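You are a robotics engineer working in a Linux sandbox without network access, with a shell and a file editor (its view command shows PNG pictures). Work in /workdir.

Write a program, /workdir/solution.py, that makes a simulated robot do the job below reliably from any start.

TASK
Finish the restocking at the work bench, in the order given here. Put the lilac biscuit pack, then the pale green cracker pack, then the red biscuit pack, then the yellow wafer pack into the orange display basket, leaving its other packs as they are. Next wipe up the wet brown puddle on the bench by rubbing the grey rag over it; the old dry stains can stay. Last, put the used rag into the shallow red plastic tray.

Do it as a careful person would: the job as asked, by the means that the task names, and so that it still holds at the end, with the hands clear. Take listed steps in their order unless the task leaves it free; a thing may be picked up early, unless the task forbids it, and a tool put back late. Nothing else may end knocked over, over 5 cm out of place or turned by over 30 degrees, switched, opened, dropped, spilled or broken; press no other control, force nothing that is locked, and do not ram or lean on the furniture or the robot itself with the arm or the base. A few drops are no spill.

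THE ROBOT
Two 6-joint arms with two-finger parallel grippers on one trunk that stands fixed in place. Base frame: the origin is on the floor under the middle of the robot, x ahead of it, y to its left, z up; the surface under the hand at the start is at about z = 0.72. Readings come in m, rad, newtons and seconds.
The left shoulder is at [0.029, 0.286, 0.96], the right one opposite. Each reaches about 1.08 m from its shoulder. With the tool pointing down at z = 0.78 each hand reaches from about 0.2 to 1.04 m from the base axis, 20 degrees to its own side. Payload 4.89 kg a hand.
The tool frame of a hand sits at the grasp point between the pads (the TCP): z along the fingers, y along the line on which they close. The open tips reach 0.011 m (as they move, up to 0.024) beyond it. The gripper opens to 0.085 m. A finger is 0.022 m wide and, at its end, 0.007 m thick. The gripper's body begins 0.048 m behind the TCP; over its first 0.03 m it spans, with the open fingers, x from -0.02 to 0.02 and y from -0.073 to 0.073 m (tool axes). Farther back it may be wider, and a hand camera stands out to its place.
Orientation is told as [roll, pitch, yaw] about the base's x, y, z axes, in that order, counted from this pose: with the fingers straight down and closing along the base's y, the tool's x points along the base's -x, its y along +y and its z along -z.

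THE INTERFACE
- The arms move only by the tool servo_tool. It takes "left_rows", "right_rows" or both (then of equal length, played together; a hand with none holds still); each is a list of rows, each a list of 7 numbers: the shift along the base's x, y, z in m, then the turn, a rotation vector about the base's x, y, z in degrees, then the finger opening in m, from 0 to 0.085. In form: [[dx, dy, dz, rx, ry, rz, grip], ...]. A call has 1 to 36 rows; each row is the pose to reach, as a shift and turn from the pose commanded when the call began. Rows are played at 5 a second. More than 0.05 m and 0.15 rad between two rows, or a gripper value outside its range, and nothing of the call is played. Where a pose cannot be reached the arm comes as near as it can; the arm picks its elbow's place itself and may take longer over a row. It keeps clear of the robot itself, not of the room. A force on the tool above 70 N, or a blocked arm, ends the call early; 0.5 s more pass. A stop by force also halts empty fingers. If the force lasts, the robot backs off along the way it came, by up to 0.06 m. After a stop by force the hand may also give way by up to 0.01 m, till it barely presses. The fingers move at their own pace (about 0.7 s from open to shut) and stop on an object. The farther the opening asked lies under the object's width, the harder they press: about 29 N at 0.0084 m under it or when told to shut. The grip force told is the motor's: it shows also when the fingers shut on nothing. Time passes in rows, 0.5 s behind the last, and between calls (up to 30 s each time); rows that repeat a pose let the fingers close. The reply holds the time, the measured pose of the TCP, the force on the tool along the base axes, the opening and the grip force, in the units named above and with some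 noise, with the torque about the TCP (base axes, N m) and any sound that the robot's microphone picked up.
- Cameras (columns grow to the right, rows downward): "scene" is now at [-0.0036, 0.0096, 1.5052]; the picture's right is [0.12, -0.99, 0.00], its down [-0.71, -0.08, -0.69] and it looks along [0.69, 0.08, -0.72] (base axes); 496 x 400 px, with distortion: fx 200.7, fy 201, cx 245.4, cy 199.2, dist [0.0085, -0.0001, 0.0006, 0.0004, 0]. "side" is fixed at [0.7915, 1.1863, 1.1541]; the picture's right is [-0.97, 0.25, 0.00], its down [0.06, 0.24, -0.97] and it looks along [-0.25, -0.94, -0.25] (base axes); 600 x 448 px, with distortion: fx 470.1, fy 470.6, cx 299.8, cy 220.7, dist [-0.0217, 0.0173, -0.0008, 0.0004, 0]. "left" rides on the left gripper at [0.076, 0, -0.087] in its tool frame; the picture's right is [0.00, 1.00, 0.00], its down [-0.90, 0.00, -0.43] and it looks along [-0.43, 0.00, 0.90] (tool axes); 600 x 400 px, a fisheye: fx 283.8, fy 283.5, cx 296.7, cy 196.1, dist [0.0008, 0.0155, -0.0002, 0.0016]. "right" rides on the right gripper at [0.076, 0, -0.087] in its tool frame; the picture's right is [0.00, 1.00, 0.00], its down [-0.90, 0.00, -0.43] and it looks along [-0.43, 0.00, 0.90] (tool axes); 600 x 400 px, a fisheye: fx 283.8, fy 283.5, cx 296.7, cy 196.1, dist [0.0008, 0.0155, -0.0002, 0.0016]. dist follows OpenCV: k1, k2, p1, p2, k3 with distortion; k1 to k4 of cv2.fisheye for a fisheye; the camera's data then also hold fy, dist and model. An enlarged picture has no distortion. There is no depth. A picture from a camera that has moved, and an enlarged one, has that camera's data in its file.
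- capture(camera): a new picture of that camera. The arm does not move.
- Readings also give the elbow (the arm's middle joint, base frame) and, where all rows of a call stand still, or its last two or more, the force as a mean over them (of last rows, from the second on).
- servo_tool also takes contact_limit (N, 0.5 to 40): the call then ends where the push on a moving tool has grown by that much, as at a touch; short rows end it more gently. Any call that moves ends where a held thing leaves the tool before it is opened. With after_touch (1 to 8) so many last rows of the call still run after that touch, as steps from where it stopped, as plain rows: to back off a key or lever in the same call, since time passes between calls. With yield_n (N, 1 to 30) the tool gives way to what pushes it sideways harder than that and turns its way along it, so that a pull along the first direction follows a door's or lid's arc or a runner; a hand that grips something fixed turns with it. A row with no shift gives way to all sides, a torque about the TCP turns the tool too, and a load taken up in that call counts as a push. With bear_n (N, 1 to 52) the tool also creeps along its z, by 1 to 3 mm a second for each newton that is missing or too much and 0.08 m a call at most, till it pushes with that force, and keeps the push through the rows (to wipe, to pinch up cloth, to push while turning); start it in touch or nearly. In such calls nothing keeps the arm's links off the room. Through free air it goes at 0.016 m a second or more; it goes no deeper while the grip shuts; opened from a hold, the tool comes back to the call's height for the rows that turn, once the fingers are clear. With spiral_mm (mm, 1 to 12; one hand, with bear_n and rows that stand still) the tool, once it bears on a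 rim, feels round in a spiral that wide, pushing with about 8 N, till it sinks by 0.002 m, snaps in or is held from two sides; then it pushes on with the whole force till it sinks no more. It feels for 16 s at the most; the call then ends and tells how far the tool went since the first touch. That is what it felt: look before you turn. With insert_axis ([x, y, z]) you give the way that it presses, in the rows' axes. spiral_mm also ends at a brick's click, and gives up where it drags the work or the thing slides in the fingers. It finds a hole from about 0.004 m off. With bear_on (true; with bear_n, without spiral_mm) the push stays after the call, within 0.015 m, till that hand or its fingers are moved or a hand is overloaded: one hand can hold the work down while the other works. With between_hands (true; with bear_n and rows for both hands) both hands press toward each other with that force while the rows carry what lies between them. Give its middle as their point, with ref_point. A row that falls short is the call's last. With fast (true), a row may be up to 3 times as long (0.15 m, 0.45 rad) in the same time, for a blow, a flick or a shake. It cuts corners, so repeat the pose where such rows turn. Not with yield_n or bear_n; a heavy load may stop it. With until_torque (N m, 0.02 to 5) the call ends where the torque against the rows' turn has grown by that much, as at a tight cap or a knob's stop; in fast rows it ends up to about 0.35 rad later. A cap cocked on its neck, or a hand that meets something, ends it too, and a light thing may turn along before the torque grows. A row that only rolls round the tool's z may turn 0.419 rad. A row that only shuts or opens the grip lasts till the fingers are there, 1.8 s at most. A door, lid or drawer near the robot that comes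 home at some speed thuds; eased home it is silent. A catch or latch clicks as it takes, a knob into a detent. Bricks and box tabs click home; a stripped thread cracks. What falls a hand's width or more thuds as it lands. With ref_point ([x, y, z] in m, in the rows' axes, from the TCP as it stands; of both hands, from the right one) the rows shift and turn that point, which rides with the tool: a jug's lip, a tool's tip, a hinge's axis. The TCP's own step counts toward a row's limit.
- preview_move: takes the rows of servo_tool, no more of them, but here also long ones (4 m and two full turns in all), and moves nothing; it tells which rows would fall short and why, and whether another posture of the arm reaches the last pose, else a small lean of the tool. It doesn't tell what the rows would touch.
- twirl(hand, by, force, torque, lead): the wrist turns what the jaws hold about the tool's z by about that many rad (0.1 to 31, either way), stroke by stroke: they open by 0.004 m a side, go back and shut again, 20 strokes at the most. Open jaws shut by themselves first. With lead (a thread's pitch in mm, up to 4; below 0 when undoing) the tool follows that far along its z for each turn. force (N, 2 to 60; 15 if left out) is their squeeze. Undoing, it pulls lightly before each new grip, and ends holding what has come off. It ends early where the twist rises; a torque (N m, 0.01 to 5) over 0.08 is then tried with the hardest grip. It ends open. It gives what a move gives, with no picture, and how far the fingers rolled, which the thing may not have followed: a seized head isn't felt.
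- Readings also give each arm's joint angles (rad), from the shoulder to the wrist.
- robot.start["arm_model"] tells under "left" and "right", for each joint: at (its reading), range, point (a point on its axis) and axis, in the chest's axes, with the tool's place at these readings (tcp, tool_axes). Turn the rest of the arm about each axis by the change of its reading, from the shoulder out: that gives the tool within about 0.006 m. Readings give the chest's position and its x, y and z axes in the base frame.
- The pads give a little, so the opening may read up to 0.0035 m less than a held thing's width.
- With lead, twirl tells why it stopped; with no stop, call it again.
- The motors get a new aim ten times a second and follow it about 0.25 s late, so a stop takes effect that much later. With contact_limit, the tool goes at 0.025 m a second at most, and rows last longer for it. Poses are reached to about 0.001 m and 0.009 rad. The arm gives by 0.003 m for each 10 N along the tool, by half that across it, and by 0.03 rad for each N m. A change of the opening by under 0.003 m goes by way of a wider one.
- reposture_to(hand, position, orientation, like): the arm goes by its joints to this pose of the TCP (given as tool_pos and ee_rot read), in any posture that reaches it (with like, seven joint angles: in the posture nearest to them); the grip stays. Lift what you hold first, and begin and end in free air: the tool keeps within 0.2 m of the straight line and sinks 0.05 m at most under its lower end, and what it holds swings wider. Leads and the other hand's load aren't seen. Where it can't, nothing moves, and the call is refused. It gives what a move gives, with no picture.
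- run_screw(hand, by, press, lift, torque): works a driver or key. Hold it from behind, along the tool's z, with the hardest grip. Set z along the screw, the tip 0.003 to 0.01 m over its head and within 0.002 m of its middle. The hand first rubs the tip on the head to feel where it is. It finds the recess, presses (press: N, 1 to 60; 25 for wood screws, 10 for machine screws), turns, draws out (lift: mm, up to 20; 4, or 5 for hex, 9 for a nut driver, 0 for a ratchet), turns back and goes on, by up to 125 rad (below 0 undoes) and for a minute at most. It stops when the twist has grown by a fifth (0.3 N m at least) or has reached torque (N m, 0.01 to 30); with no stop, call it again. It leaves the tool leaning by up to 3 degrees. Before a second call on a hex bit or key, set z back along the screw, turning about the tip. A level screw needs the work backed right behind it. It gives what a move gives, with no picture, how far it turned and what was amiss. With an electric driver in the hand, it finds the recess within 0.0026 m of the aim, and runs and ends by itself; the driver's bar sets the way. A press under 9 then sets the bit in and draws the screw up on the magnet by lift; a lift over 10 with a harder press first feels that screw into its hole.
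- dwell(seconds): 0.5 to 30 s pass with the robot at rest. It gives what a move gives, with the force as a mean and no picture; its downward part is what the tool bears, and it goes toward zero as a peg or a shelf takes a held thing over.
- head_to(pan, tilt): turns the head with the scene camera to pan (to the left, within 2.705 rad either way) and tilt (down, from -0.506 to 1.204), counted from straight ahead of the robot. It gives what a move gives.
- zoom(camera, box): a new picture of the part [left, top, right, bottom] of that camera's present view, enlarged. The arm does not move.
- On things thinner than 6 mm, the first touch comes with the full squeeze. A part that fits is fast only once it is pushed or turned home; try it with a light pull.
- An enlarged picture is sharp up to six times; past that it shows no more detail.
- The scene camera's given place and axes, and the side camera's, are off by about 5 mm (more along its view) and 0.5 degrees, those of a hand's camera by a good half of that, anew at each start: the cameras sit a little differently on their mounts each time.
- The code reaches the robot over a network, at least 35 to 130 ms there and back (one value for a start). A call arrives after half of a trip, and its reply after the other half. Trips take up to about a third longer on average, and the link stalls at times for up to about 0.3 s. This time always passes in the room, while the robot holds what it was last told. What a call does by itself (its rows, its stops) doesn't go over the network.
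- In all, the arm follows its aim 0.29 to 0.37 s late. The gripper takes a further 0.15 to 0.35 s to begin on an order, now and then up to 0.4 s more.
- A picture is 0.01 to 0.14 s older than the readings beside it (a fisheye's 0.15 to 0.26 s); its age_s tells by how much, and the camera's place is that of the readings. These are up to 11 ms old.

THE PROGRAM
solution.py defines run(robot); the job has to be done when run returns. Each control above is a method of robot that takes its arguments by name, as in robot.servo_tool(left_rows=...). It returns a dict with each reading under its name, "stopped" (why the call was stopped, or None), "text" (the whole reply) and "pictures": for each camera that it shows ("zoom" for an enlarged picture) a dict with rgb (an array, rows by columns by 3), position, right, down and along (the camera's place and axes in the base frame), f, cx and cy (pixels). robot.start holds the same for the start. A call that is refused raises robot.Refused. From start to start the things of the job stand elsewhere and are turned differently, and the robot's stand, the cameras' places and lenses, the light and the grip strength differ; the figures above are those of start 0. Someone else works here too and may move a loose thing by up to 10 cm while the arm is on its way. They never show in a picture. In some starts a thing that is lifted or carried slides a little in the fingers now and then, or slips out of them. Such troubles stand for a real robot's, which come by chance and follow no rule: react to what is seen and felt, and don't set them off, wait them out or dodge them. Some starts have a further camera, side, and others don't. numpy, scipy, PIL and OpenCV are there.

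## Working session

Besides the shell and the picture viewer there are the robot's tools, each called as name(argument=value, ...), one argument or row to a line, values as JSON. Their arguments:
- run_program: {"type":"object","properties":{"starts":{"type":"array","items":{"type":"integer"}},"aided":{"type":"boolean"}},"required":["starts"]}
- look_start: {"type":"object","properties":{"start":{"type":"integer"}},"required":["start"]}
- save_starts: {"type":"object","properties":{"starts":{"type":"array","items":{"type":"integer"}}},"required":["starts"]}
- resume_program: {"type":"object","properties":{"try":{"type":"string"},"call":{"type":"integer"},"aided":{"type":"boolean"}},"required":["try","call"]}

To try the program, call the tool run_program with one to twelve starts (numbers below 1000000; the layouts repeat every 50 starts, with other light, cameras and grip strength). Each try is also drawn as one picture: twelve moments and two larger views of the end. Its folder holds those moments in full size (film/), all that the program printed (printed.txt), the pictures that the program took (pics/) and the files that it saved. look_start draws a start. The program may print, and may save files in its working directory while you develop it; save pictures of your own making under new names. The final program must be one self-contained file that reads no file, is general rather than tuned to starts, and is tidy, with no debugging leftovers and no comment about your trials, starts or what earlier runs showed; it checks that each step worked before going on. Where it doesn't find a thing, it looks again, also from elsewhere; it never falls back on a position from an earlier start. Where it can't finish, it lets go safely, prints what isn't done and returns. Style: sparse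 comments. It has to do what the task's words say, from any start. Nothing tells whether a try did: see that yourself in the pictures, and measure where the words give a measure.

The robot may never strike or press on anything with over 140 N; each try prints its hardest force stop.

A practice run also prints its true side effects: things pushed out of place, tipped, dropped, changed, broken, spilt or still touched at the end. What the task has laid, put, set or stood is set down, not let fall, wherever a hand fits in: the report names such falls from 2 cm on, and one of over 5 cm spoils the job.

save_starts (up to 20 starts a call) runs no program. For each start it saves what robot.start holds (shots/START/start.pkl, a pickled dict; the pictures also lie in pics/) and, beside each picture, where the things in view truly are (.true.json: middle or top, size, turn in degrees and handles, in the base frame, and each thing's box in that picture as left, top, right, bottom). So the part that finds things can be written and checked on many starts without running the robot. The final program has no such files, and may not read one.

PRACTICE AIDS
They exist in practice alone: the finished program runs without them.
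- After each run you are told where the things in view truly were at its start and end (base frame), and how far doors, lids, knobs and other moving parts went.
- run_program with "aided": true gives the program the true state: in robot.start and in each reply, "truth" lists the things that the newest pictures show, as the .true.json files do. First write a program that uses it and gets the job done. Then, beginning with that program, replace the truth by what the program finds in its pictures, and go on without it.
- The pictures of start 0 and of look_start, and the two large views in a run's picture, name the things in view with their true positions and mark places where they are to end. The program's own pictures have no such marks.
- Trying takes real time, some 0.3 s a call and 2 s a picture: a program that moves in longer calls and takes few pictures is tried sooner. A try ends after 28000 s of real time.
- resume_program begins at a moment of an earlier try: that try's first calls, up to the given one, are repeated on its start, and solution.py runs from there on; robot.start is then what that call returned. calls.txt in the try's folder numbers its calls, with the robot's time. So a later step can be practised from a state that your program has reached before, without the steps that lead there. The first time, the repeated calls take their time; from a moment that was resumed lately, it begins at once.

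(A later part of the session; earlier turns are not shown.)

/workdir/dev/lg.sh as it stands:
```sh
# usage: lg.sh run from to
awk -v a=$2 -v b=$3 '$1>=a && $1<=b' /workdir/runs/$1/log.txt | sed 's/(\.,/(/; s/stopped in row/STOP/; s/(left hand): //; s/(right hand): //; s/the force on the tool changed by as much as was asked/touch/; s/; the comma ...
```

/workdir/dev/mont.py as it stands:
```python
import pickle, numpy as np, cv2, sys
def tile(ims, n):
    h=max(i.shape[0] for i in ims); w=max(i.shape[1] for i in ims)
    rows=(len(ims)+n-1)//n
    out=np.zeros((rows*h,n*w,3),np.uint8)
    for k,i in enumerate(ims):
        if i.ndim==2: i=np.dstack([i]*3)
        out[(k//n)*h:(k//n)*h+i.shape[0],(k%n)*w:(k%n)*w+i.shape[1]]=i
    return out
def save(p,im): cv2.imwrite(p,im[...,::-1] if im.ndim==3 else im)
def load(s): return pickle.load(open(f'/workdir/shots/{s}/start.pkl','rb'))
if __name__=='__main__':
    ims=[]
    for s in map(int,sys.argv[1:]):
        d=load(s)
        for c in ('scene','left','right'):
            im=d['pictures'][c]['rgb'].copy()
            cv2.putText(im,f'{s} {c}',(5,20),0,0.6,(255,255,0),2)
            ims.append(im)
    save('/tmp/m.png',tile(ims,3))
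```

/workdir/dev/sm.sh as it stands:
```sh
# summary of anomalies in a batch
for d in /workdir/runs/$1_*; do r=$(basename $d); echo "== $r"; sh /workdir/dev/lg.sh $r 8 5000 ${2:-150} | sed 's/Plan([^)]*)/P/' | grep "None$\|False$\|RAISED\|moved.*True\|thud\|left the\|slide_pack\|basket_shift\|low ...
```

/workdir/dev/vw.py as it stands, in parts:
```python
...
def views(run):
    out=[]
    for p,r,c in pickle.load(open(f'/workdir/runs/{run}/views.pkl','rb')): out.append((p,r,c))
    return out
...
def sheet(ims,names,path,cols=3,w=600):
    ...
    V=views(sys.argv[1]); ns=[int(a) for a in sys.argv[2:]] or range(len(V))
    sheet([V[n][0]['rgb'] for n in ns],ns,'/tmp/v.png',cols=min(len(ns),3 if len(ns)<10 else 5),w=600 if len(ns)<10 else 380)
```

run_program(
  starts=[2,3,6,7,8,9,29,34],
)

```text
start 2: the program ran to its end; ended at 275 s after 114 calls; force stops 0; side effects: none; picture: runs/010_start2/film.png
truly, at the start (base frame, m): tea biscuit pack middle [0.617, 0.033, 0.725], turned -168.0 degrees; orange display basket top [0.96, -0.082, 0.726], turned 90.0 degrees; cracker pack middle [0.389, -0.135, 0.725], turned -56.0 degrees; cream biscuit pack middle [0.331, -0.284, 0.727], turned 60.0 degrees; wafer pack middle [0.685, -0.157, 0.725], turned -22.0 degrees; dust rag middle [0.676, 0.287, 0.733], its own corners [[0.678, 0.264, 0.723], [0.546, 0.292, 0.723], [0.74, 0.419, 0.724], [0.765, 0.186, 0.725]], 62% lying open; red tray top [0.378, 0.284, 0.724], turned -89.0 degrees
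truly, at the end (base frame, m): tea biscuit pack middle [0.98, -0.034, 0.731], turned -177.0 degrees; orange display basket top [0.966, -0.081, 0.726], turned 91.0 degrees; cracker pack middle [0.957, -0.043, 0.742], turned -68.0 degrees; cream biscuit pack middle [1.002, 0.048, 0.732], turned -180.0 degrees; wafer pack middle [0.955, -0.046, 0.752], turned 19.0 degrees; dust rag middle [0.377, 0.273, 0.746], its own corners [[0.364, 0.253, 0.741], [0.375, 0.34, 0.727], [0.366, 0.281, 0.727], [0.315, 0.216, 0.729]], 25% lying open; red tray top [0.378, 0.284, 0.724], turned -89.0 degrees; crisp bag middle [0.675, -0.69, 0.745], turned 94.0 degrees; sponge middle [0.37, -0.82, 0.736]; cardboard tray middle [0.676, -0.765, 0.759], turned 90.0 degrees; plastic tray middle [0.378, 0.284, 0.734], turned -89.0 degrees

start 3: the program ran to its end; ended at 239 s after 107 calls; force stops 0; side effects: none; picture: runs/010_start3/film.png
truly, at the start (base frame, m): tea biscuit pack middle [0.654, -0.05, 0.725], turned 177.0 degrees; orange display basket top [0.96, -0.082, 0.726], turned 90.0 degrees; cracker pack middle [0.49, -0.339, 0.725], turned 61.0 degrees; cream biscuit pack middle [0.429, -0.533, 0.727], turned 44.0 degrees; wafer pack middle [0.693, -0.171, 0.725], turned 131.0 degrees; dust rag middle [0.676, 0.287, 0.733], its own corners [[0.678, 0.264, 0.723], [0.546, 0.292, 0.723], [0.74, 0.419, 0.724], [0.765, 0.186, 0.725]], 62% lying open; red tray top [0.387, 0.376, 0.724], turned 7.0 degrees
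truly, at the end (base frame, m): tea biscuit pack middle [0.969, -0.042, 0.731], turned 158.0 degrees; cracker pack middle [0.943, -0.044, 0.742], turned 132.0 degrees; cream biscuit pack middle [0.952, -0.05, 0.754], turned 29.0 degrees; wafer pack middle [0.994, 0.051, 0.73], turned -176.0 degrees; dust rag middle [0.399, 0.381, 0.746], its own corners [[0.426, 0.368, 0.738], [0.332, 0.386, 0.727], [0.381, 0.391, 0.727], [0.457, 0.313, 0.729]], 27% lying open; red tray top [0.387, 0.376, 0.724], turned 7.0 degrees; plastic tray middle [0.387, 0.376, 0.734], turned 7.0 degrees; crisp bag middle [0.675, -0.69, 0.745], turned 94.0 degrees; sponge middle [0.37, -0.82, 0.736]; cardboard tray middle [0.676, -0.765, 0.759], turned 90.0 degrees

start 6: the program ran to its end; ended at 266 s after 118 calls; force stops 0; side effects: none; picture: runs/010_start6/film.png
truly, at the start (base frame, m): tea biscuit pack middle [0.573, 0.002, 0.725], turned -154.0 degrees; orange display basket top [1.01, 0.018, 0.726], turned 90.0 degrees; cracker pack middle [0.546, -0.279, 0.725], turned -108.0 degrees; cream biscuit pack middle [0.348, -0.381, 0.727], turned -156.0 degrees; wafer pack middle [0.796, -0.349, 0.725], turned 165.0 degrees; dust rag middle [0.726, 0.387, 0.733], its own corners [[0.728, 0.364, 0.723], [0.596, 0.392, 0.723], [0.79, 0.519, 0.724], [0.815, 0.286, 0.725]], 62% lying open; red tray top [0.413, 0.506, 0.724], turned 11.0 degrees
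truly, at the end (base frame, m): tea biscuit pack middle [0.98, 0.046, 0.731], turned -52.0 degrees; orange display basket top [1.01, 0.018, 0.726], turned 90.0 degrees; cracker pack middle [0.977, 0.044, 0.742], turned -62.0 degrees; cream biscuit pack middle [1.041, 0.125, 0.732], turned -8.0 degrees; wafer pack middle [0.969, 0.052, 0.752], turned 41.0 degrees; dust rag middle [0.431, 0.515, 0.745], its own corners [[0.443, 0.509, 0.745], [0.368, 0.512, 0.726], [0.436, 0.503, 0.727], [0.505, 0.469, 0.728]], 26% lying open; red tray top [0.413, 0.506, 0.724], turned 11.0 degrees; plastic tray middle [0.413, 0.506, 0.734], turned 11.0 degrees; sponge middle [0.42, -0.72, 0.736]; crisp bag middle [0.725, -0.59, 0.745], turned 94.0 degrees; cake bar middle [0.65, -0.75, 0.733], turned 96.0 degrees; cardboard tray middle [0.726, -0.665, 0.759], turned 90.0 degrees

start 7: the program ran to its end; ended at 297 s after 125 calls; force stops 0; side effects: none; picture: runs/010_start7/film.png
truly, at the start (base frame, m): tea biscuit pack middle [0.674, -0.179, 0.725], turned 129.0 degrees; cracker pack middle [0.352, -0.113, 0.725], turned -114.0 degrees; cream biscuit pack middle [0.341, -0.472, 0.727], turned -55.0 degrees; wafer pack middle [0.679, -0.059, 0.725], turned -164.0 degrees; dust rag middle [0.676, 0.337, 0.733], its own corners [[0.678, 0.314, 0.723], [0.546, 0.342, 0.723], [0.74, 0.469, 0.724], [0.765, 0.236, 0.725]], 62% lying open; red tray top [0.372, 0.391, 0.724], turned 167.0 degrees
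truly, at the end (base frame, m): tea biscuit pack middle [0.961, 0.012, 0.731], turned 147.0 degrees; orange display basket top [0.96, -0.032, 0.726], turned 90.0 degrees; cracker pack middle [0.961, 0.01, 0.742], turned -35.0 degrees; cream biscuit pack middle [0.962, 0.01, 0.754], turned -141.0 degrees; wafer pack middle [0.986, 0.109, 0.73], turned -174.0 degrees; dust rag middle [0.407, 0.399, 0.747], its own corners [[0.42, 0.396, 0.746], [0.343, 0.421, 0.729], [0.413, 0.39, 0.727], [0.455, 0.338, 0.727]], 22% lying open; red tray top [0.372, 0.391, 0.724], turned 167.0 degrees; crisp bag middle [0.675, -0.64, 0.745], turned 94.0 degrees; plastic tray middle [0.372, 0.391, 0.734], turned 167.0 degrees; sponge middle [0.37, -0.77, 0.736]; cardboard tray middle [0.676, -0.715, 0.759], turned 90.0 degrees; cake bar middle [0.6, -0.8, 0.733], turned 96.0 degrees

start 8: the program ran to its end; ended at 240 s after 106 calls; force stops 0; side effects: none; picture: runs/010_start8/film.png
truly, at the start (base frame, m): tea biscuit pack middle [0.715, 0.13, 0.725], turned -50.0 degrees; orange display basket top [1.01, 0.018, 0.726], turned 90.0 degrees; cracker pack middle [0.374, -0.364, 0.725], turned -86.0 degrees; cream biscuit pack middle [0.466, -0.141, 0.727], turned -81.0 degrees; wafer pack middle [0.651, -0.317, 0.725], turned 176.0 degrees; dust rag middle [0.726, 0.387, 0.733], its own corners [[0.728, 0.364, 0.723], [0.596, 0.393, 0.723], [0.79, 0.52, 0.724], [0.815, 0.287, 0.725]], 62% lying open; red tray top [0.423, 0.396, 0.724], turned -117.0 degrees
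truly, at the end (base frame, m): tea biscuit pack middle [0.992, 0.047, 0.731], turned -41.0 degrees; orange display basket top [1.01, 0.018, 0.726], turned 90.0 degrees; cracker pack middle [0.993, 0.053, 0.742], turned -47.0 degrees; cream biscuit pack middle [1.043, 0.139, 0.732], turned -2.0 degrees; wafer pack middle [0.997, 0.046, 0.752], turned 157.0 degrees; dust rag middle [0.427, 0.406, 0.745], its own corners [[0.444, 0.406, 0.743], [0.38, 0.354, 0.729], [0.448, 0.399, 0.727], [0.511, 0.431, 0.727]], 25% lying open; red tray top [0.423, 0.396, 0.724], turned -117.0 degrees; sponge middle [0.42, -0.72, 0.736]; plastic tray middle [0.423, 0.396, 0.734], turned -117.0 degrees; crisp bag middle [0.725, -0.59, 0.745], turned 94.0 degrees; cake bar middle [0.65, -0.75, 0.733], turned 96.0 degrees; cardboard tray middle [0.726, -0.665, 0.759], turned 90.0 degrees

start 9: the program ran to its end; ended at 279 s after 126 calls; force stops 0; side effects: none; picture: runs/010_start9/film.png
truly, at the start (base frame, m): tea biscuit pack middle [0.666, 0.026, 0.725], turned 121.0 degrees; orange display basket top [1.01, -0.082, 0.726], turned 90.0 degrees; cracker pack middle [0.5, -0.348, 0.725], turned -115.0 degrees; cream biscuit pack middle [0.375, -0.279, 0.727], turned -94.0 degrees; wafer pack middle [0.658, -0.167, 0.725], turned 75.0 degrees; dust rag middle [0.726, 0.287, 0.733], its own corners [[0.728, 0.264, 0.723], [0.596, 0.293, 0.723], [0.79, 0.42, 0.724], [0.815, 0.187, 0.725]], 62% lying open; red tray top [0.495, 0.353, 0.724], turned 88.0 degrees
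truly, at the end (base frame, m): tea biscuit pack middle [0.961, -0.058, 0.731], turned 93.0 degrees; cracker pack middle [0.955, -0.062, 0.742], turned -88.0 degrees; cream biscuit pack middle [0.955, -0.061, 0.754], turned -1.0 degrees; wafer pack middle [0.957, -0.061, 0.765], turned -180.0 degrees; dust rag middle [0.492, 0.363, 0.744], its own corners [[0.517, 0.369, 0.733], [0.479, 0.292, 0.726], [0.506, 0.379, 0.727], [0.554, 0.443, 0.728]], 29% lying open; red tray top [0.495, 0.353, 0.724], turned 88.0 degrees; plastic tray middle [0.495, 0.353, 0.734], turned 88.0 degrees; sponge middle [0.42, -0.82, 0.736]; crisp bag middle [0.725, -0.69, 0.745], turned 94.0 degrees

start 29: the program ran to its end; ended at 236 s after 107 calls; force stops 0; side effects: none; picture: runs/010_start29/film.png
truly, at the start (base frame, m): tea biscuit pack middle [0.666, -0.254, 0.725], turned -84.0 degrees; orange display basket top [0.931, 0.011, 0.726], turned -179.0 degrees; cracker pack middle [0.512, -0.441, 0.725], turned 147.0 degrees; cream biscuit pack middle [0.48, -0.202, 0.727], turned 101.0 degrees; wafer pack middle [0.77, -0.358, 0.725], turned -167.0 degrees; dust rag middle [0.726, 0.337, 0.733], its own corners [[0.728, 0.314, 0.723], [0.596, 0.343, 0.723], [0.79, 0.47, 0.724], [0.815, 0.237, 0.725]], 62% lying open; red tray top [0.453, 0.409, 0.724], turned 94.0 degrees
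truly, at the end (base frame, m): tea biscuit pack middle [0.903, 0.051, 0.731], turned -176.0 degrees; orange display basket top [0.931, 0.011, 0.726], turned -179.0 degrees; cracker pack middle [0.914, -0.045, 0.731], turned -176.0 degrees; cream biscuit pack middle [0.816, 0.039, 0.732], turned 94.0 degrees; wafer pack middle [0.822, 0.039, 0.743], turned -92.0 degrees; dust rag middle [0.45, 0.422, 0.746], its own corners [[0.483, 0.434, 0.727], [0.429, 0.361, 0.727], [0.43, 0.432, 0.727], [0.524, 0.506, 0.74]], 30% lying open; red tray top [0.453, 0.409, 0.724], turned 94.0 degrees; plastic tray middle [0.453, 0.409, 0.734], turned 94.0 degrees; sponge middle [0.42, -0.77, 0.736]; crisp bag middle [0.725, -0.64, 0.745], turned 94.0 degrees; cardboard tray middle [0.726, -0.715, 0.759], turned 90.0 degrees; cake bar middle [0.65, -0.8, 0.733], turned 96.0 degrees

start 34: the program ran to its end; ended at 318 s after 145 calls; force stops 0; side effects: none; picture: runs/010_start34/film.png
truly, at the start (base frame, m): tea biscuit pack middle [0.536, -0.1, 0.725], turned -36.0 degrees; orange display basket top [0.906, -0.047, 0.726], turned 175.0 degrees; cracker pack middle [0.455, -0.264, 0.725], turned 4.0 degrees; cream biscuit pack middle [0.315, -0.208, 0.727], turned 72.0 degrees; wafer pack middle [0.601, -0.443, 0.725], turned 151.0 degrees; dust rag middle [0.676, 0.287, 0.733], its own corners [[0.678, 0.264, 0.723], [0.546, 0.293, 0.723], [0.74, 0.42, 0.724], [0.765, 0.187, 0.725]], 62% lying open; red tray top [0.388, 0.372, 0.724], turned -163.0 degrees; crisp bag middle [0.675, -0.69, 0.745], turned 94.0 degrees
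truly, at the end (base frame, m): tea biscuit pack middle [0.885, 0.007, 0.731], turned -4.0 degrees; orange display basket top [0.906, -0.047, 0.726], turned 175.0 degrees; cracker pack middle [0.877, -0.081, 0.731], turned -4.0 degrees; cream biscuit pack middle [0.868, 0.005, 0.743], turned 113.0 degrees; wafer pack middle [0.866, 0.005, 0.754], turned -120.0 degrees; dust rag middle [0.388, 0.372, 0.744], its own corners [[0.407, 0.356, 0.729], [0.321, 0.374, 0.727], [0.379, 0.416, 0.727], [0.46, 0.33, 0.732]], 29% lying open; red tray top [0.388, 0.372, 0.724], turned -163.0 degrees; plastic tray middle [0.388, 0.372, 0.734], turned -163.0 degrees; crisp bag middle [0.675, -0.69, 0.745], turned 94.0 degrees; sponge middle [0.37, -0.82, 0.736]; cardboard tray middle [0.676, -0.765, 0.759], turned 90.0 degrees
```

```bash
cd /workdir/dev; sh sm.sh 010
```

```text
== 010_start2
  95.4   play left 33  [0.325 -0.293 0.828] [0.000 0.409 -2.077] err28 F [0.8, -0.6, 0.3] w 0.0769 0.0 clock: 95.4 | left_tool_pos: [0.3247, -0.2935, 
  97.7   play left 5  [0.325 -0.293 0.827] [0.000 0.407 -2.077] err27 F [-0.2, 0.9, 0.6] w 0.0769 0.2 clock: 97.7 | left_tool_pos: [0.3246, -0.2934, 0
  99.9   play left 5  [0.325 -0.293 0.827] [0.000 0.407 -2.077] err27 F [-0.1, 0.9, 0.4] w 0.0769 0.1 clock: 99.9 | left_tool_pos: [0.3246, -0.2934, 0
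 101.2 pick (red,P) RAISED Blocked('the left arm did not reach [ 0.33 -0.29  0.8 ]')
 135.2 lower (left,P) -> 0.0123
 163.8 grip_in_hand (V20,yellow,(-0.2004,-0.0052),[0.921 -0.058 0.946],[0.000 -0.197 0.335]) -> None
== 010_start29
== 010_start3
 143.7   play left 11  [0.950 0.053 0.935] [0.151 -0.414 -0.045] err20 F [0.1, 0.0, 0.5] w 0.0622 0.0 clock: 143.7 | left_tool_pos: [0.9504, 0.0528, 0
== 010_start34
 111.2   play left 24  [0.318 -0.206 0.913] [0.003 -0.067 -1.878] err585 F [0.9, -1.1, -0.4] w 0.0137 1.4 STOP 8 the held thing left the tool
 111.2 lay (red,P(-0.0668,0.0002)) RAISED Lost()
 143.3 basket_has_moved (V19,[0.926 -0.049 3.060]) -> True
 146.4 basket_shift (left) -> 0.0099
 181.3   play right 20  [0.618 -0.450 0.921] [-0.002 0.136 -0.513] err423 F [-0.1, -0.7, -0.9] w 0.0 22.1 STOP 8 the held thing left the tool
 181.3 lay (yellow,P(0.1387,0.0126)) RAISED Lost()
 298.6 find_on_bench (V36,dark red,0.4000) -> None
== 010_start6
 133.8 pick (yellow,P) -> None
 201.1 find_on_bench (V27,dark red,0.4000) -> None
 242.9 find_on_bench (V29,dark red,0.4000) -> None
 244.6 find_on_bench (V30,dark red,0.4000) -> None
== 010_start7
 101.4   play left 28  [0.329 -0.455 0.910] [-0.003 -0.389 -0.944] err110 F [0.1, -0.4, 0.5] w 0.0777 0.1 clock: 101.4 | left_tool_pos: [0.3292, -0.45
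 103.7   play left 9  [0.329 -0.455 0.909] [-0.003 -0.389 -0.944] err110 F [0.3, 0.3, 0.5] w 0.0777 0.1 clock: 103.7 | left_tool_pos: [0.3293, -0.4545
 105.9   play left 9  [0.329 -0.455 0.909] [-0.003 -0.389 -0.944] err110 F [-0.2, -0.7, -0.3] w 0.0777 0.1 clock: 105.9 | left_tool_pos: [0.3293, -0.4
 107.2 pick (red,P) RAISED Blocked('the left arm did not reach [ 0.33 -0.45  0.8 ]')
 114.9   play left 11  [0.333 -0.465 0.833] [-0.002 -0.210 -0.953] err35 F [0.1, 0.5, 0.0] w 0.0777 0.1 clock: 114.9 | left_tool_pos: [0.3329, -0.4646
 117.2   play left 5  [0.333 -0.465 0.834] [-0.002 -0.210 -0.953] err35 F [0.2, 0.2, -0.8] w 0.0777 0.1 clock: 117.2 | left_tool_pos: [0.333, -0.4646,
 119.4   play left 5  [0.333 -0.465 0.834] [-0.002 -0.210 -0.953] err35 F [-0.9, -0.8, -0.5] w 0.0777 0.1 clock: 119.4 | left_tool_pos: [0.333, -0.464
 120.8 pick (red,P) RAISED Blocked('the left arm did not reach [ 0.33 -0.46  0.8 ]')
 190.7 grip_in_hand (V20,yellow,(-0.3419,-0.0156),[0.947 0.104 0.954],[0.283 -0.353 -0.006]) -> None
 277.9 find_on_bench (V28,dark red,0.4000) -> None
== 010_start8
== 010_start9
  25.0 pick (lilac,P) -> None
  68.9   play right 22  [0.627 -0.267 0.961] [-0.038 -0.250 1.295] err345 F [-0.7, -0.3, 0.4] w 0.0 18.1 heard: thud STOP 13 the held thing left the t
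  68.9 lay (green,P(-0.2522,-0.0021)) RAISED Lost()
  84.9 pick (green,P) -> None
```

```bash
cd /workdir/dev; grep -h "clock:" ../runs/010_start{2,3,7}/log.txt | sed 's/left_ft_force.*left_joint/J/; s/right_tool_pos.*head pan, tilt: [^|]*//; s/F \[.*clock/clock/' | cut -c1-500 | sed -n '1p;4p;5p;8p'; sh lg.sh 010_start34 5 25 120 | grep basket;  sh lg.sh 010_start34 105 165 170; for r in 010_start2 010_start7 010_start9 010_start34 010_start3; do grep inhand ../runs/$r/log.txt; done; grep -h "refine_basket" ../runs/010_*/log.txt
```

```text
  95.4   play left 33  [0.325 -0.293 0.828] [0.000 0.409 -2.077] err28 clock: 95.4 | left_tool_pos: [0.3247, -0.2935, 0.8277] | left_ee_rot: [0.0, 0.409, -2.077] | J angles: [1.141, 0.962, 0.0, 0.942, 1.655, 1.895, -0.894] | left_elbow: [0.2009, 0.0988, 1.2056] | left hand out of reach, approached as far as the arm can: row 31 (row 31: the arm would meet the other arm; short by 0.016 m and 0.0 rad) | 
 143.7   play left 11  [0.950 0.053 0.935] [0.151 -0.414 -0.045] err20 clock: 143.7 | left_tool_pos: [0.9504, 0.0528, 0.9347] | left_ee_rot: [0.151, -0.414, -0.045] | J angles: [0.314, 1.173, 0.0, 0.414, 1.948, 1.824, 0.255] | left_elbow: [0.4298, 0.2917, 1.1218] | | hardest press of base, trunk or arm so far: 60 N
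 101.4   play left 28  [0.329 -0.455 0.910] [-0.003 -0.389 -0.944] err110 clock: 101.4 | left_tool_pos: [0.3292, -0.4546, 0.9096] | left_ee_rot: [-0.003, -0.389, -0.944] | J angles: [1.145, 0.958, 0.0, 0.89, 2.231, 1.642, 0.187] | left_elbow: [0.1968, 0.102, 1.2047] | left hand out of reach, approached as far as the arm can: row 23 (row 23: the arm would meet the other arm; short by 0.011 m and 0.0 rad) | 
 114.9   play left 11  [0.333 -0.465 0.833] [-0.002 -0.210 -0.953] err35 clock: 114.9 | left_tool_pos: [0.3329, -0.4646, 0.8334] | left_ee_rot: [-0.002, -0.21, -0.953] | J angles: [1.136, 1.147, 0.0, 0.642, 1.995, 1.607, 0.18] | left_elbow: [0.2157, 0.0668, 1.134] | left hand out of reach, approached as far as the arm can: row 9 (row 9: the arm would meet the other arm; short by 0.022 m and 0.0 rad) | 
   8.2 find_basket ((V0,V1,V3,V4)) -> [0.897 -0.045 3.037]
  18.9 refine_basket (V5,[0.897 -0.045 3.037]) -> ([0.926 -0.049 3.060],0.8452)
 106.2   play left 4 {'contact_limit': 4} [0.316 -0.206 0.743] [0.002 -0.066 -1.882] err1 F [0.6, -0.5, 0.1] w 0.0776 0.0
 106.2 find_on_bench (V15,red,0.4500,.) -> ([0.315 -0.207 1.261],0.7200,0.9778,2.6899)
 109.0   play left 2  [0.316 -0.206 0.743] [0.002 -0.068 -1.882] err0 F [0.3, -0.9, 0.0] w 0.0555 27.9
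 109.0 pick (red,P) -> (-0.0668,0.0002)
 111.2   play left 24  [0.318 -0.206 0.913] [0.003 -0.067 -1.878] err585 F [0.9, -1.1, -0.4] w 0.0137 1.4 STOP 8 the held thing left the tool
 111.2 lay (red,P(-0.0668,0.0002)) RAISED Lost()
 113.1   play left 2  [0.316 -0.205 0.912] [0.007 -0.070 -1.878] err2 F [-0.2, 0.2, 0.1] w 0.0552 0.0
 114.9   play left 5  [0.317 -0.205 0.944] [0.007 -0.070 -1.878] err0 F [-1.0, -0.6, -0.1] w 0.0552 0.1
 120.2   play left 23  [0.471 0.560 1.069] [0.000 -0.002 -0.004] err1 F [0.7, -0.2, -0.1] w 0.0552 0.0
 121.4 find_on_bench (V16,red,0.4500,.) -> ([0.326 -0.188 0.605],0.7200,1.0000,2.2913)
 121.4 locate (red) -> ([0.326 -0.188 0.605],0.7200,1.0000,2.2913)
 121.4 plan (left,red) -> Plan(left lean-6 sh-0 spot[0.053 -0.048 2.039] rpy[0.008 -0.105 -1.185] place[0.876 0.004 0.763] clr22 sc8)
 121.4 plan (right,red) -> Plan(right lean6 sh0 spot[0.053 -0.047 1.058] rpy[-0.004 0.110 -2.165] place[0.875 -0.000 0.763] clr22 sc8)
 131.4   play left 28  [0.327 -0.186 0.798] [0.002 -0.099 -2.537] err2 F [0.0, 0.3, 0.0] w 0.0772 0.1
 131.4 find_on_bench (V17,red,0.4500,.) -> ([0.337 -0.193 0.613],0.7200,1.0000,2.8124)
 133.4   play left 4  [0.340 -0.192 0.763] [-0.004 -0.106 -2.527] err1 F [0.0, 0.2, -0.2] w 0.0772 0.1
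 135.2   play left 5 {'contact_limit': 4} [0.339 -0.192 0.742] [-0.005 -0.106 -2.527] err0 F [0.2, 0.1, -0.8] w 0.0772 0.1
 135.2 find_on_bench (V18,red,0.4500,.) -> ([0.337 -0.193 0.607],0.7200,0.9854,2.6644)
 137.7   play left 2  [0.339 -0.192 0.742] [-0.004 -0.106 -2.527] err0 F [0.2, 0.1, -0.7] w 0.0558 28.1
 137.7 pick (red,P) -> (-0.1045,-0.0000)
 143.3   play left 24  [0.871 0.007 0.947] [0.005 -0.105 -1.181] err0 F [-0.7, 0.2, -0.4] w 0.0558 27.9
 143.3 inhand ([-0.000 -0.000 0.000],0,0.8015,2.0023)
 143.3 grip_in_hand (V19,red,(-0.1045,-0.0000),[0.871 0.007 0.947],[0.005 -0.105 -1.181]) -> (-0.1045,0.0002)
 143.3 basket_has_moved (V19,[0.926 -0.049 3.060]) -> True
 146.4   play left 10  [0.855 -0.012 1.044] [0.002 -0.198 -0.365] err1 F [0.1, 1.1, -0.4] w 0.0558 28.0
 146.4 refine_basket (V20,[0.926 -0.049 3.060]) -> ([0.916 -0.046 3.056],0.6610)
 146.4 find_basket ((V20)) -> [0.915 -0.053 3.033]
 146.4 refine_basket (V20,[0.926 -0.049 6.202]) -> ([0.914 -0.026 6.199],0.1194)
 146.4 refine_basket (V20,[0.915 -0.053 3.033]) -> ([0.915 -0.046 3.051],0.6727)
 146.4 basket_shift (left) -> 0.0099
 146.4 plan (left,red,(-0.1045,0.0002)) -> Plan(left lean-6 sh0 spot[0.054 -0.048 2.066] rpy[0.000 -0.107 -1.162] place[0.866 0.008 0.763] clr22 sc8)
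 151.3   play left 10  [0.866 0.009 0.947] [0.000 -0.107 -1.162] err1 F [0.6, -0.6, -1.1] w 0.0558 28.0
 151.3 inhand ([0.000 0.000 -0.006],0,0.7992,2.0132)
 151.3 grip_in_hand (V21,red,(-0.1045,0.0002),[0.866 0.009 0.947],[0.000 -0.107 -1.162]) -> (-0.1045,0.0002)
 151.3 basket_has_moved (V21,[0.916 -0.046 3.056]) -> False
 154.1   play left 9  [0.866 0.008 0.787] [0.002 -0.115 -1.162] err0 F [0.1, -1.1, -0.6] w 0.0558 27.5
 156.5   play left 9 {'contact_limit': 2.5} [0.866 0.008 0.761] [0.002 -0.114 -1.162] err10 F [0.0, 0.2, 1.7] w 0.0558 27.4 STOP 9 touch
 156.5 lower (left,P) -> -0.0019
 157.9   play left 2  [0.866 0.008 0.761] [0.002 -0.114 -1.162] err0 F [-0.2, -0.1, 1.0] w 0.0624 0.0
 160.8   play left 11  [0.865 0.009 0.947] [0.002 -0.114 -1.162] err0 F [-0.9, 0.1, 0.7] w 0.0624 0.1
 160.8 shows_at (V22,red,[0.867 0.006 5.121],0.7528) -> True
 160.8 lay (red,P(-0.1045,-0.0000)) -> True
 160.8 plan (left,yellow) -> Plan(left lean-28 sh-0 spot[0.052 -0.050 -2.074] rpy[0.002 -0.485 0.981] place[0.863 0.000 0.777] clr22 sc-2)
 160.8 plan (right,yellow) -> Plan(right lean8 sh13 spot[0.058 0.048 2.439] rpy[0.037 0.140 -0.783] place[0.865 -0.101 0.762] clr19 sc4)
  41.3 inhand ([0.001 0.001 -0.015],0,0.7594,1.9171)
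  71.4 inhand ([0.001 0.002 -0.015],0,0.7926,2.1099)
 123.8 inhand ([0.001 -0.001 -0.004],0,0.7105,1.9689)
 163.8 inhand ([-0.015 -0.000 0.010],0,0.4300,1.0945)
  47.0 inhand ([-0.000 0.000 -0.037],0,0.8257,2.0082)
  82.8 inhand ([0.004 0.001 0.024],0,0.7987,1.8249)
 150.7 inhand ([0.001 -0.000 0.003],0,0.6795,1.9055)
 190.7 inhand ([-0.001 0.001 0.012],0,0.3676,1.0386)
  42.5 inhand ([0.001 0.001 0.010],0,0.6072,1.4700)
 104.4 inhand ([0.000 0.001 0.016],0,0.7699,1.6013)
 138.0 inhand ([0.001 0.000 -0.004],0,0.6846,1.6609)
 168.0 inhand ([0.002 -0.000 -0.010],0,0.6318,1.7554)
  45.5 inhand ([0.001 0.001 -0.030],0,0.5673,1.3797)
  78.3 inhand ([0.002 0.001 -0.016],0,0.8492,2.2886)
 143.3 inhand ([-0.000 -0.000 0.000],0,0.8015,2.0023)
 151.3 inhand ([0.000 0.000 -0.006],0,0.7992,2.0132)
 208.8 inhand ([-0.002 0.001 0.004],0,0.7969,1.9482)
  36.4 inhand ([-0.002 0.001 0.028],0,0.7265,1.8410)
  66.6 inhand ([0.003 0.001 -0.004],0,0.7885,1.8038)
  97.7 inhand ([-0.001 0.000 -0.001],0,0.7702,1.8744)
 133.8 inhand ([-0.002 -0.000 0.020],0,0.5217,1.3181)
  18.2 refine_basket (V5,[0.958 -0.075 1.580]) -> ([0.960 -0.084 1.573],0.9944)
  18.8 refine_basket (V5,[0.938 0.000 3.140]) -> ([0.932 0.011 3.148],0.8839)
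  18.8 refine_basket (V5,[0.950 -0.075 1.566]) -> ([0.964 -0.085 1.564],0.9989)
  18.9 refine_basket (V5,[0.897 -0.045 3.037]) -> ([0.926 -0.049 3.060],0.8452)
 146.4 refine_basket (V20,[0.926 -0.049 3.060]) -> ([0.916 -0.046 3.056],0.6610)
 146.4 refine_basket (V20,[0.926 -0.049 6.202]) -> ([0.914 -0.026 6.199],0.1194)
 146.4 refine_basket (V20,[0.915 -0.053 3.033]) -> ([0.915 -0.046 3.051],0.6727)
  19.2 refine_basket (V5,[1.010 0.020 1.602]) -> ([1.011 0.017 1.569],0.8823)
  19.3 refine_basket (V5,[0.947 -0.045 1.450]) -> ([0.960 -0.030 1.576],0.9919)
  18.8 refine_basket (V5,[1.005 0.014 1.521]) -> ([1.011 0.020 1.576],0.8831)
  17.7 refine_basket (V5,[0.984 -0.083 1.464]) -> ([1.011 -0.082 1.566],0.8609)
```

```bash
cd /workdir/dev; cat > mv.py <<'E'
from vw import *
ims=[];names=[]
for a in sys.argv[1:]:
    r,ns=a.split(':'); V=views(r.replace('s','_start'))
    for n in ns.split(','): ims.append(V[int(n)][0]['rgb']); names.append(r+':'+n)
sheet(ims,names,'/tmp/v.png',cols=min(len(ims),3 if len(ims)<7 else 4),w=600 if len(ims)<7 else 450)
E
python3 mv.py 010s34:5,19,20,36 010s2:20,17 010s7:20,28 010s6:27,29,30,31
```

```text
(no output)
```

View /tmp/v.png

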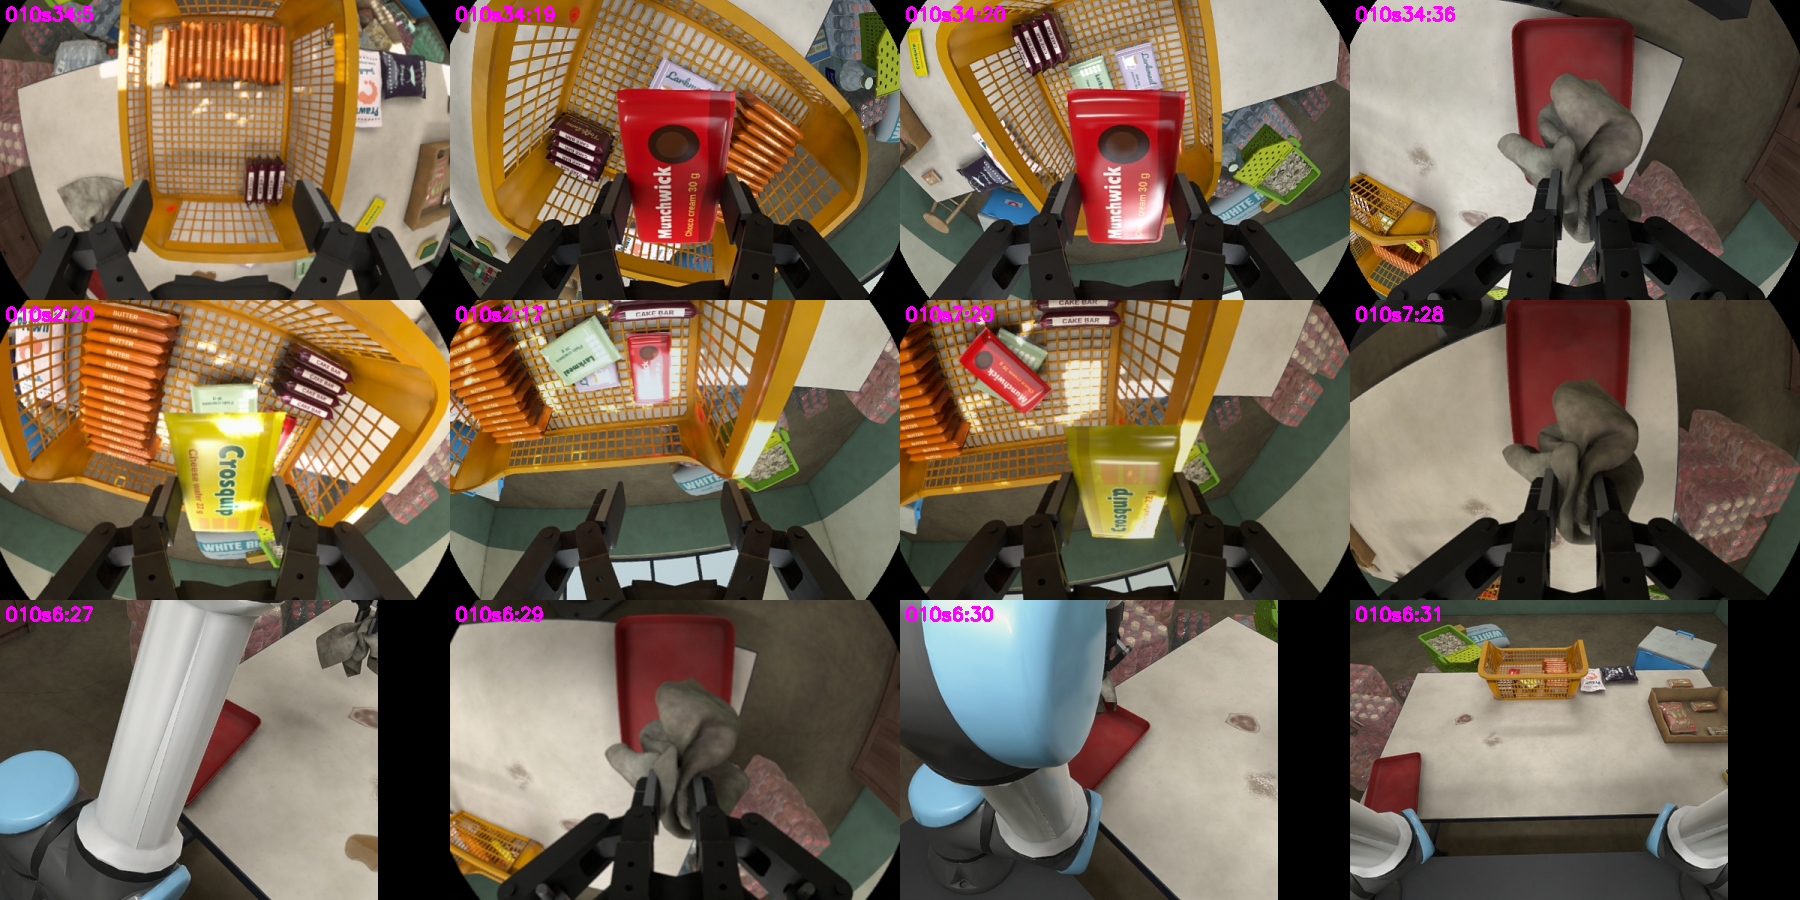

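```bash
cd /workdir/dev; for f in ../runs/0{08,09,10}_*/log.txt; do grep -H -m1 "hardest" $f | sed 's/F \[.*hardest/hardest/'; done; sh lg.sh 010_start3 113 147 230 | grep -v "find_on\|clock:"; sh lg.sh 010_start2 101 140 200 | grep  "plan\|contact\|lower"; sed -n '/14[0-3]\.[0-9] s/p;/13[0-9]\.[0-9] s/p' ../runs/010_start3/calls.txt; python3 -c "
from mont import *
print([s for s in range(40) if 'side' in load(s)['pictures']])"
```

```text
../runs/010_start2/log.txt: 133.2   play left 36 {'contact_limit': 2.5} [0.982 0.041 0.764] [0.131 -0.447 -0.051] err19 hardest press of base, trunk or arm so far: 57 N
../runs/010_start3/log.txt: 139.2   play left 9 {'contact_limit': 2.5} [0.976 0.041 0.762] [0.141 -0.431 -0.042] err18 hardest press of base, trunk or arm so far: 59 N
 116.5   play right 20  [0.470 -0.558 1.069] [0.007 -0.003 0.000] err2 F [0.1, -0.4, 0.4] w 0.0625 0.0
 122.9   play left 28  [0.678 -0.156 0.801] [0.000 -0.351 -0.857] err3 F [0.4, -0.5, -0.3] w 0.0773 0.1
 125.1   play left 4  [0.686 -0.156 0.763] [0.000 -0.351 -0.857] err4 F [0.0, 0.0, -0.3] w 0.0773 0.1
 126.7   play left 4 {'contact_limit': 4} [0.682 -0.160 0.745] [0.002 -0.351 -0.857] err2 F [0.3, 0.3, -0.9] w 0.0773 0.1
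 129.2   play left 2  [0.682 -0.160 0.745] [0.002 -0.351 -0.857] err0 F [-0.3, -0.7, -1.0] w 0.0543 24.4
 129.2 pick (yellow,P) -> (-0.3516,-0.0066)
 133.8   play left 19  [0.955 0.052 0.955] [0.148 -0.412 -0.045] err2 F [0.3, -0.5, 0.8] w 0.0543 24.5
 133.8 inhand ([-0.002 -0.000 0.020],0,0.5217,1.3181)
 133.8 grip_in_hand (V20,yellow,(-0.3516,-0.0066),[0.955 0.052 0.955],[0.148 -0.412 -0.045]) -> (-0.3516,-0.0042)
 133.8 basket_has_moved (V20,[0.964 -0.085 1.564]) -> False
 136.6   play left 9  [0.967 0.044 0.782] [0.148 -0.412 -0.045] err3 F [-0.4, -0.4, -0.1] w 0.0543 24.9
 139.2   play left 9 {'contact_limit': 2.5} [0.976 0.041 0.762] [0.141 -0.431 -0.042] err18 F [0.1, 0.2, -0.9] w 0.0543 25.6 the left forearm leant on something, up to 59 N hardest press of base, trunk or arm so far: 59 N
 139.2 lower (left,P) -> 0.0052
 140.7   play left 2  [0.976 0.041 0.762] [0.145 -0.433 -0.042] err1 F [-0.2, 0.0, -0.1] w 0.0629 0.1 the left forearm leant on something, up to 60 N hardest press of base, trunk or arm so far: 60 N
 145.0   play left 3  [0.950 0.053 0.935] [0.151 -0.414 -0.045] err0 F [-0.1, -0.2, -0.1] w 0.0622 0.1 hardest press of base, trunk or arm so far: 60 N
 146.8   play left 5  [0.952 0.049 0.954] [0.145 -0.428 -0.042] err2 F [0.7, 0.8, -0.3] w 0.0622 0.0 hardest press of base, trunk or arm so far: 60 N
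 146.8 shows_at (V21,yellow,[0.990 0.046 0.008],0.7402) -> True
 146.8 lay (yellow,P(-0.3516,-0.0066)) -> True
 103.5 plan (left,red) -> Plan(left lean-20 sh-4 spot[0.130 -0.032 -1.579] rpy[0.130 -0.425 -0.050] place[0.979 0.043 0.757] clr9 sc2)
 103.5 plan (right,red) -> Plan(right lean-13 sh-0 spot[0.041 0.004 -0.862] rpy[-0.004 -0.223 0.711] place[0.952 -0.046 0.775] clr22 sc0)
 114.8   play left 5 {'contact_limit': 4} [0.336 -0.273 0.744] [-0.003 -0.340 -2.098] err1 F [-0.5, 0.3, 0.0] w 0.0769 0.0
 133.2   play left 36 {'contact_limit': 2.5} [0.982 0.041 0.764] [0.131 -0.447 -0.051] err19 F [-0.7, 0.9, -0.6] w 0.0557 29.4 the left forearm leant on something, up to 57 N hardest press of base, tr
 135.2   play left 4 {'contact_limit': 3.5} [0.987 0.045 0.770] [0.122 -0.476 -0.040] err26 F [-1.6, -0.6, -1.1] w 0.0557 29.6 the left forearm leant on something, up to 126 N hardest press of base, t
 135.2 lower (left,P) -> 0.0123
 139.6 plan (left,yellow) -> Plan(left lean-23 sh-2 spot[0.042 -0.006 -2.139] rpy[0.007 -0.401 -0.569] place[0.957 -0.037 0.776] clr22 sc-2)
 139.6 plan (right,yellow) -> Plan(right lean-11 sh-0 spot[0.039 0.005 -1.240] rpy[0.000 -0.203 0.332] place[0.951 -0.046 0.775] clr22 sc1)
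60 133.8 s servo_tool
61 133.9 s capture
62 136.6 s servo_tool
63 139.2 s servo_tool
64 140.7 s servo_tool
65 143.7 s servo_tool
[0, 1, 2, 3, 4, 5, 6, 7, 8, 9, 10, 11, 12, 13, 14, 15, 16, 17, 18, 19, 20, 21, 22, 23, 24, 25, 26, 27, 28, 29, 30, 31, 32, 33, 34, 35, 36, 37, 38, 39]
```

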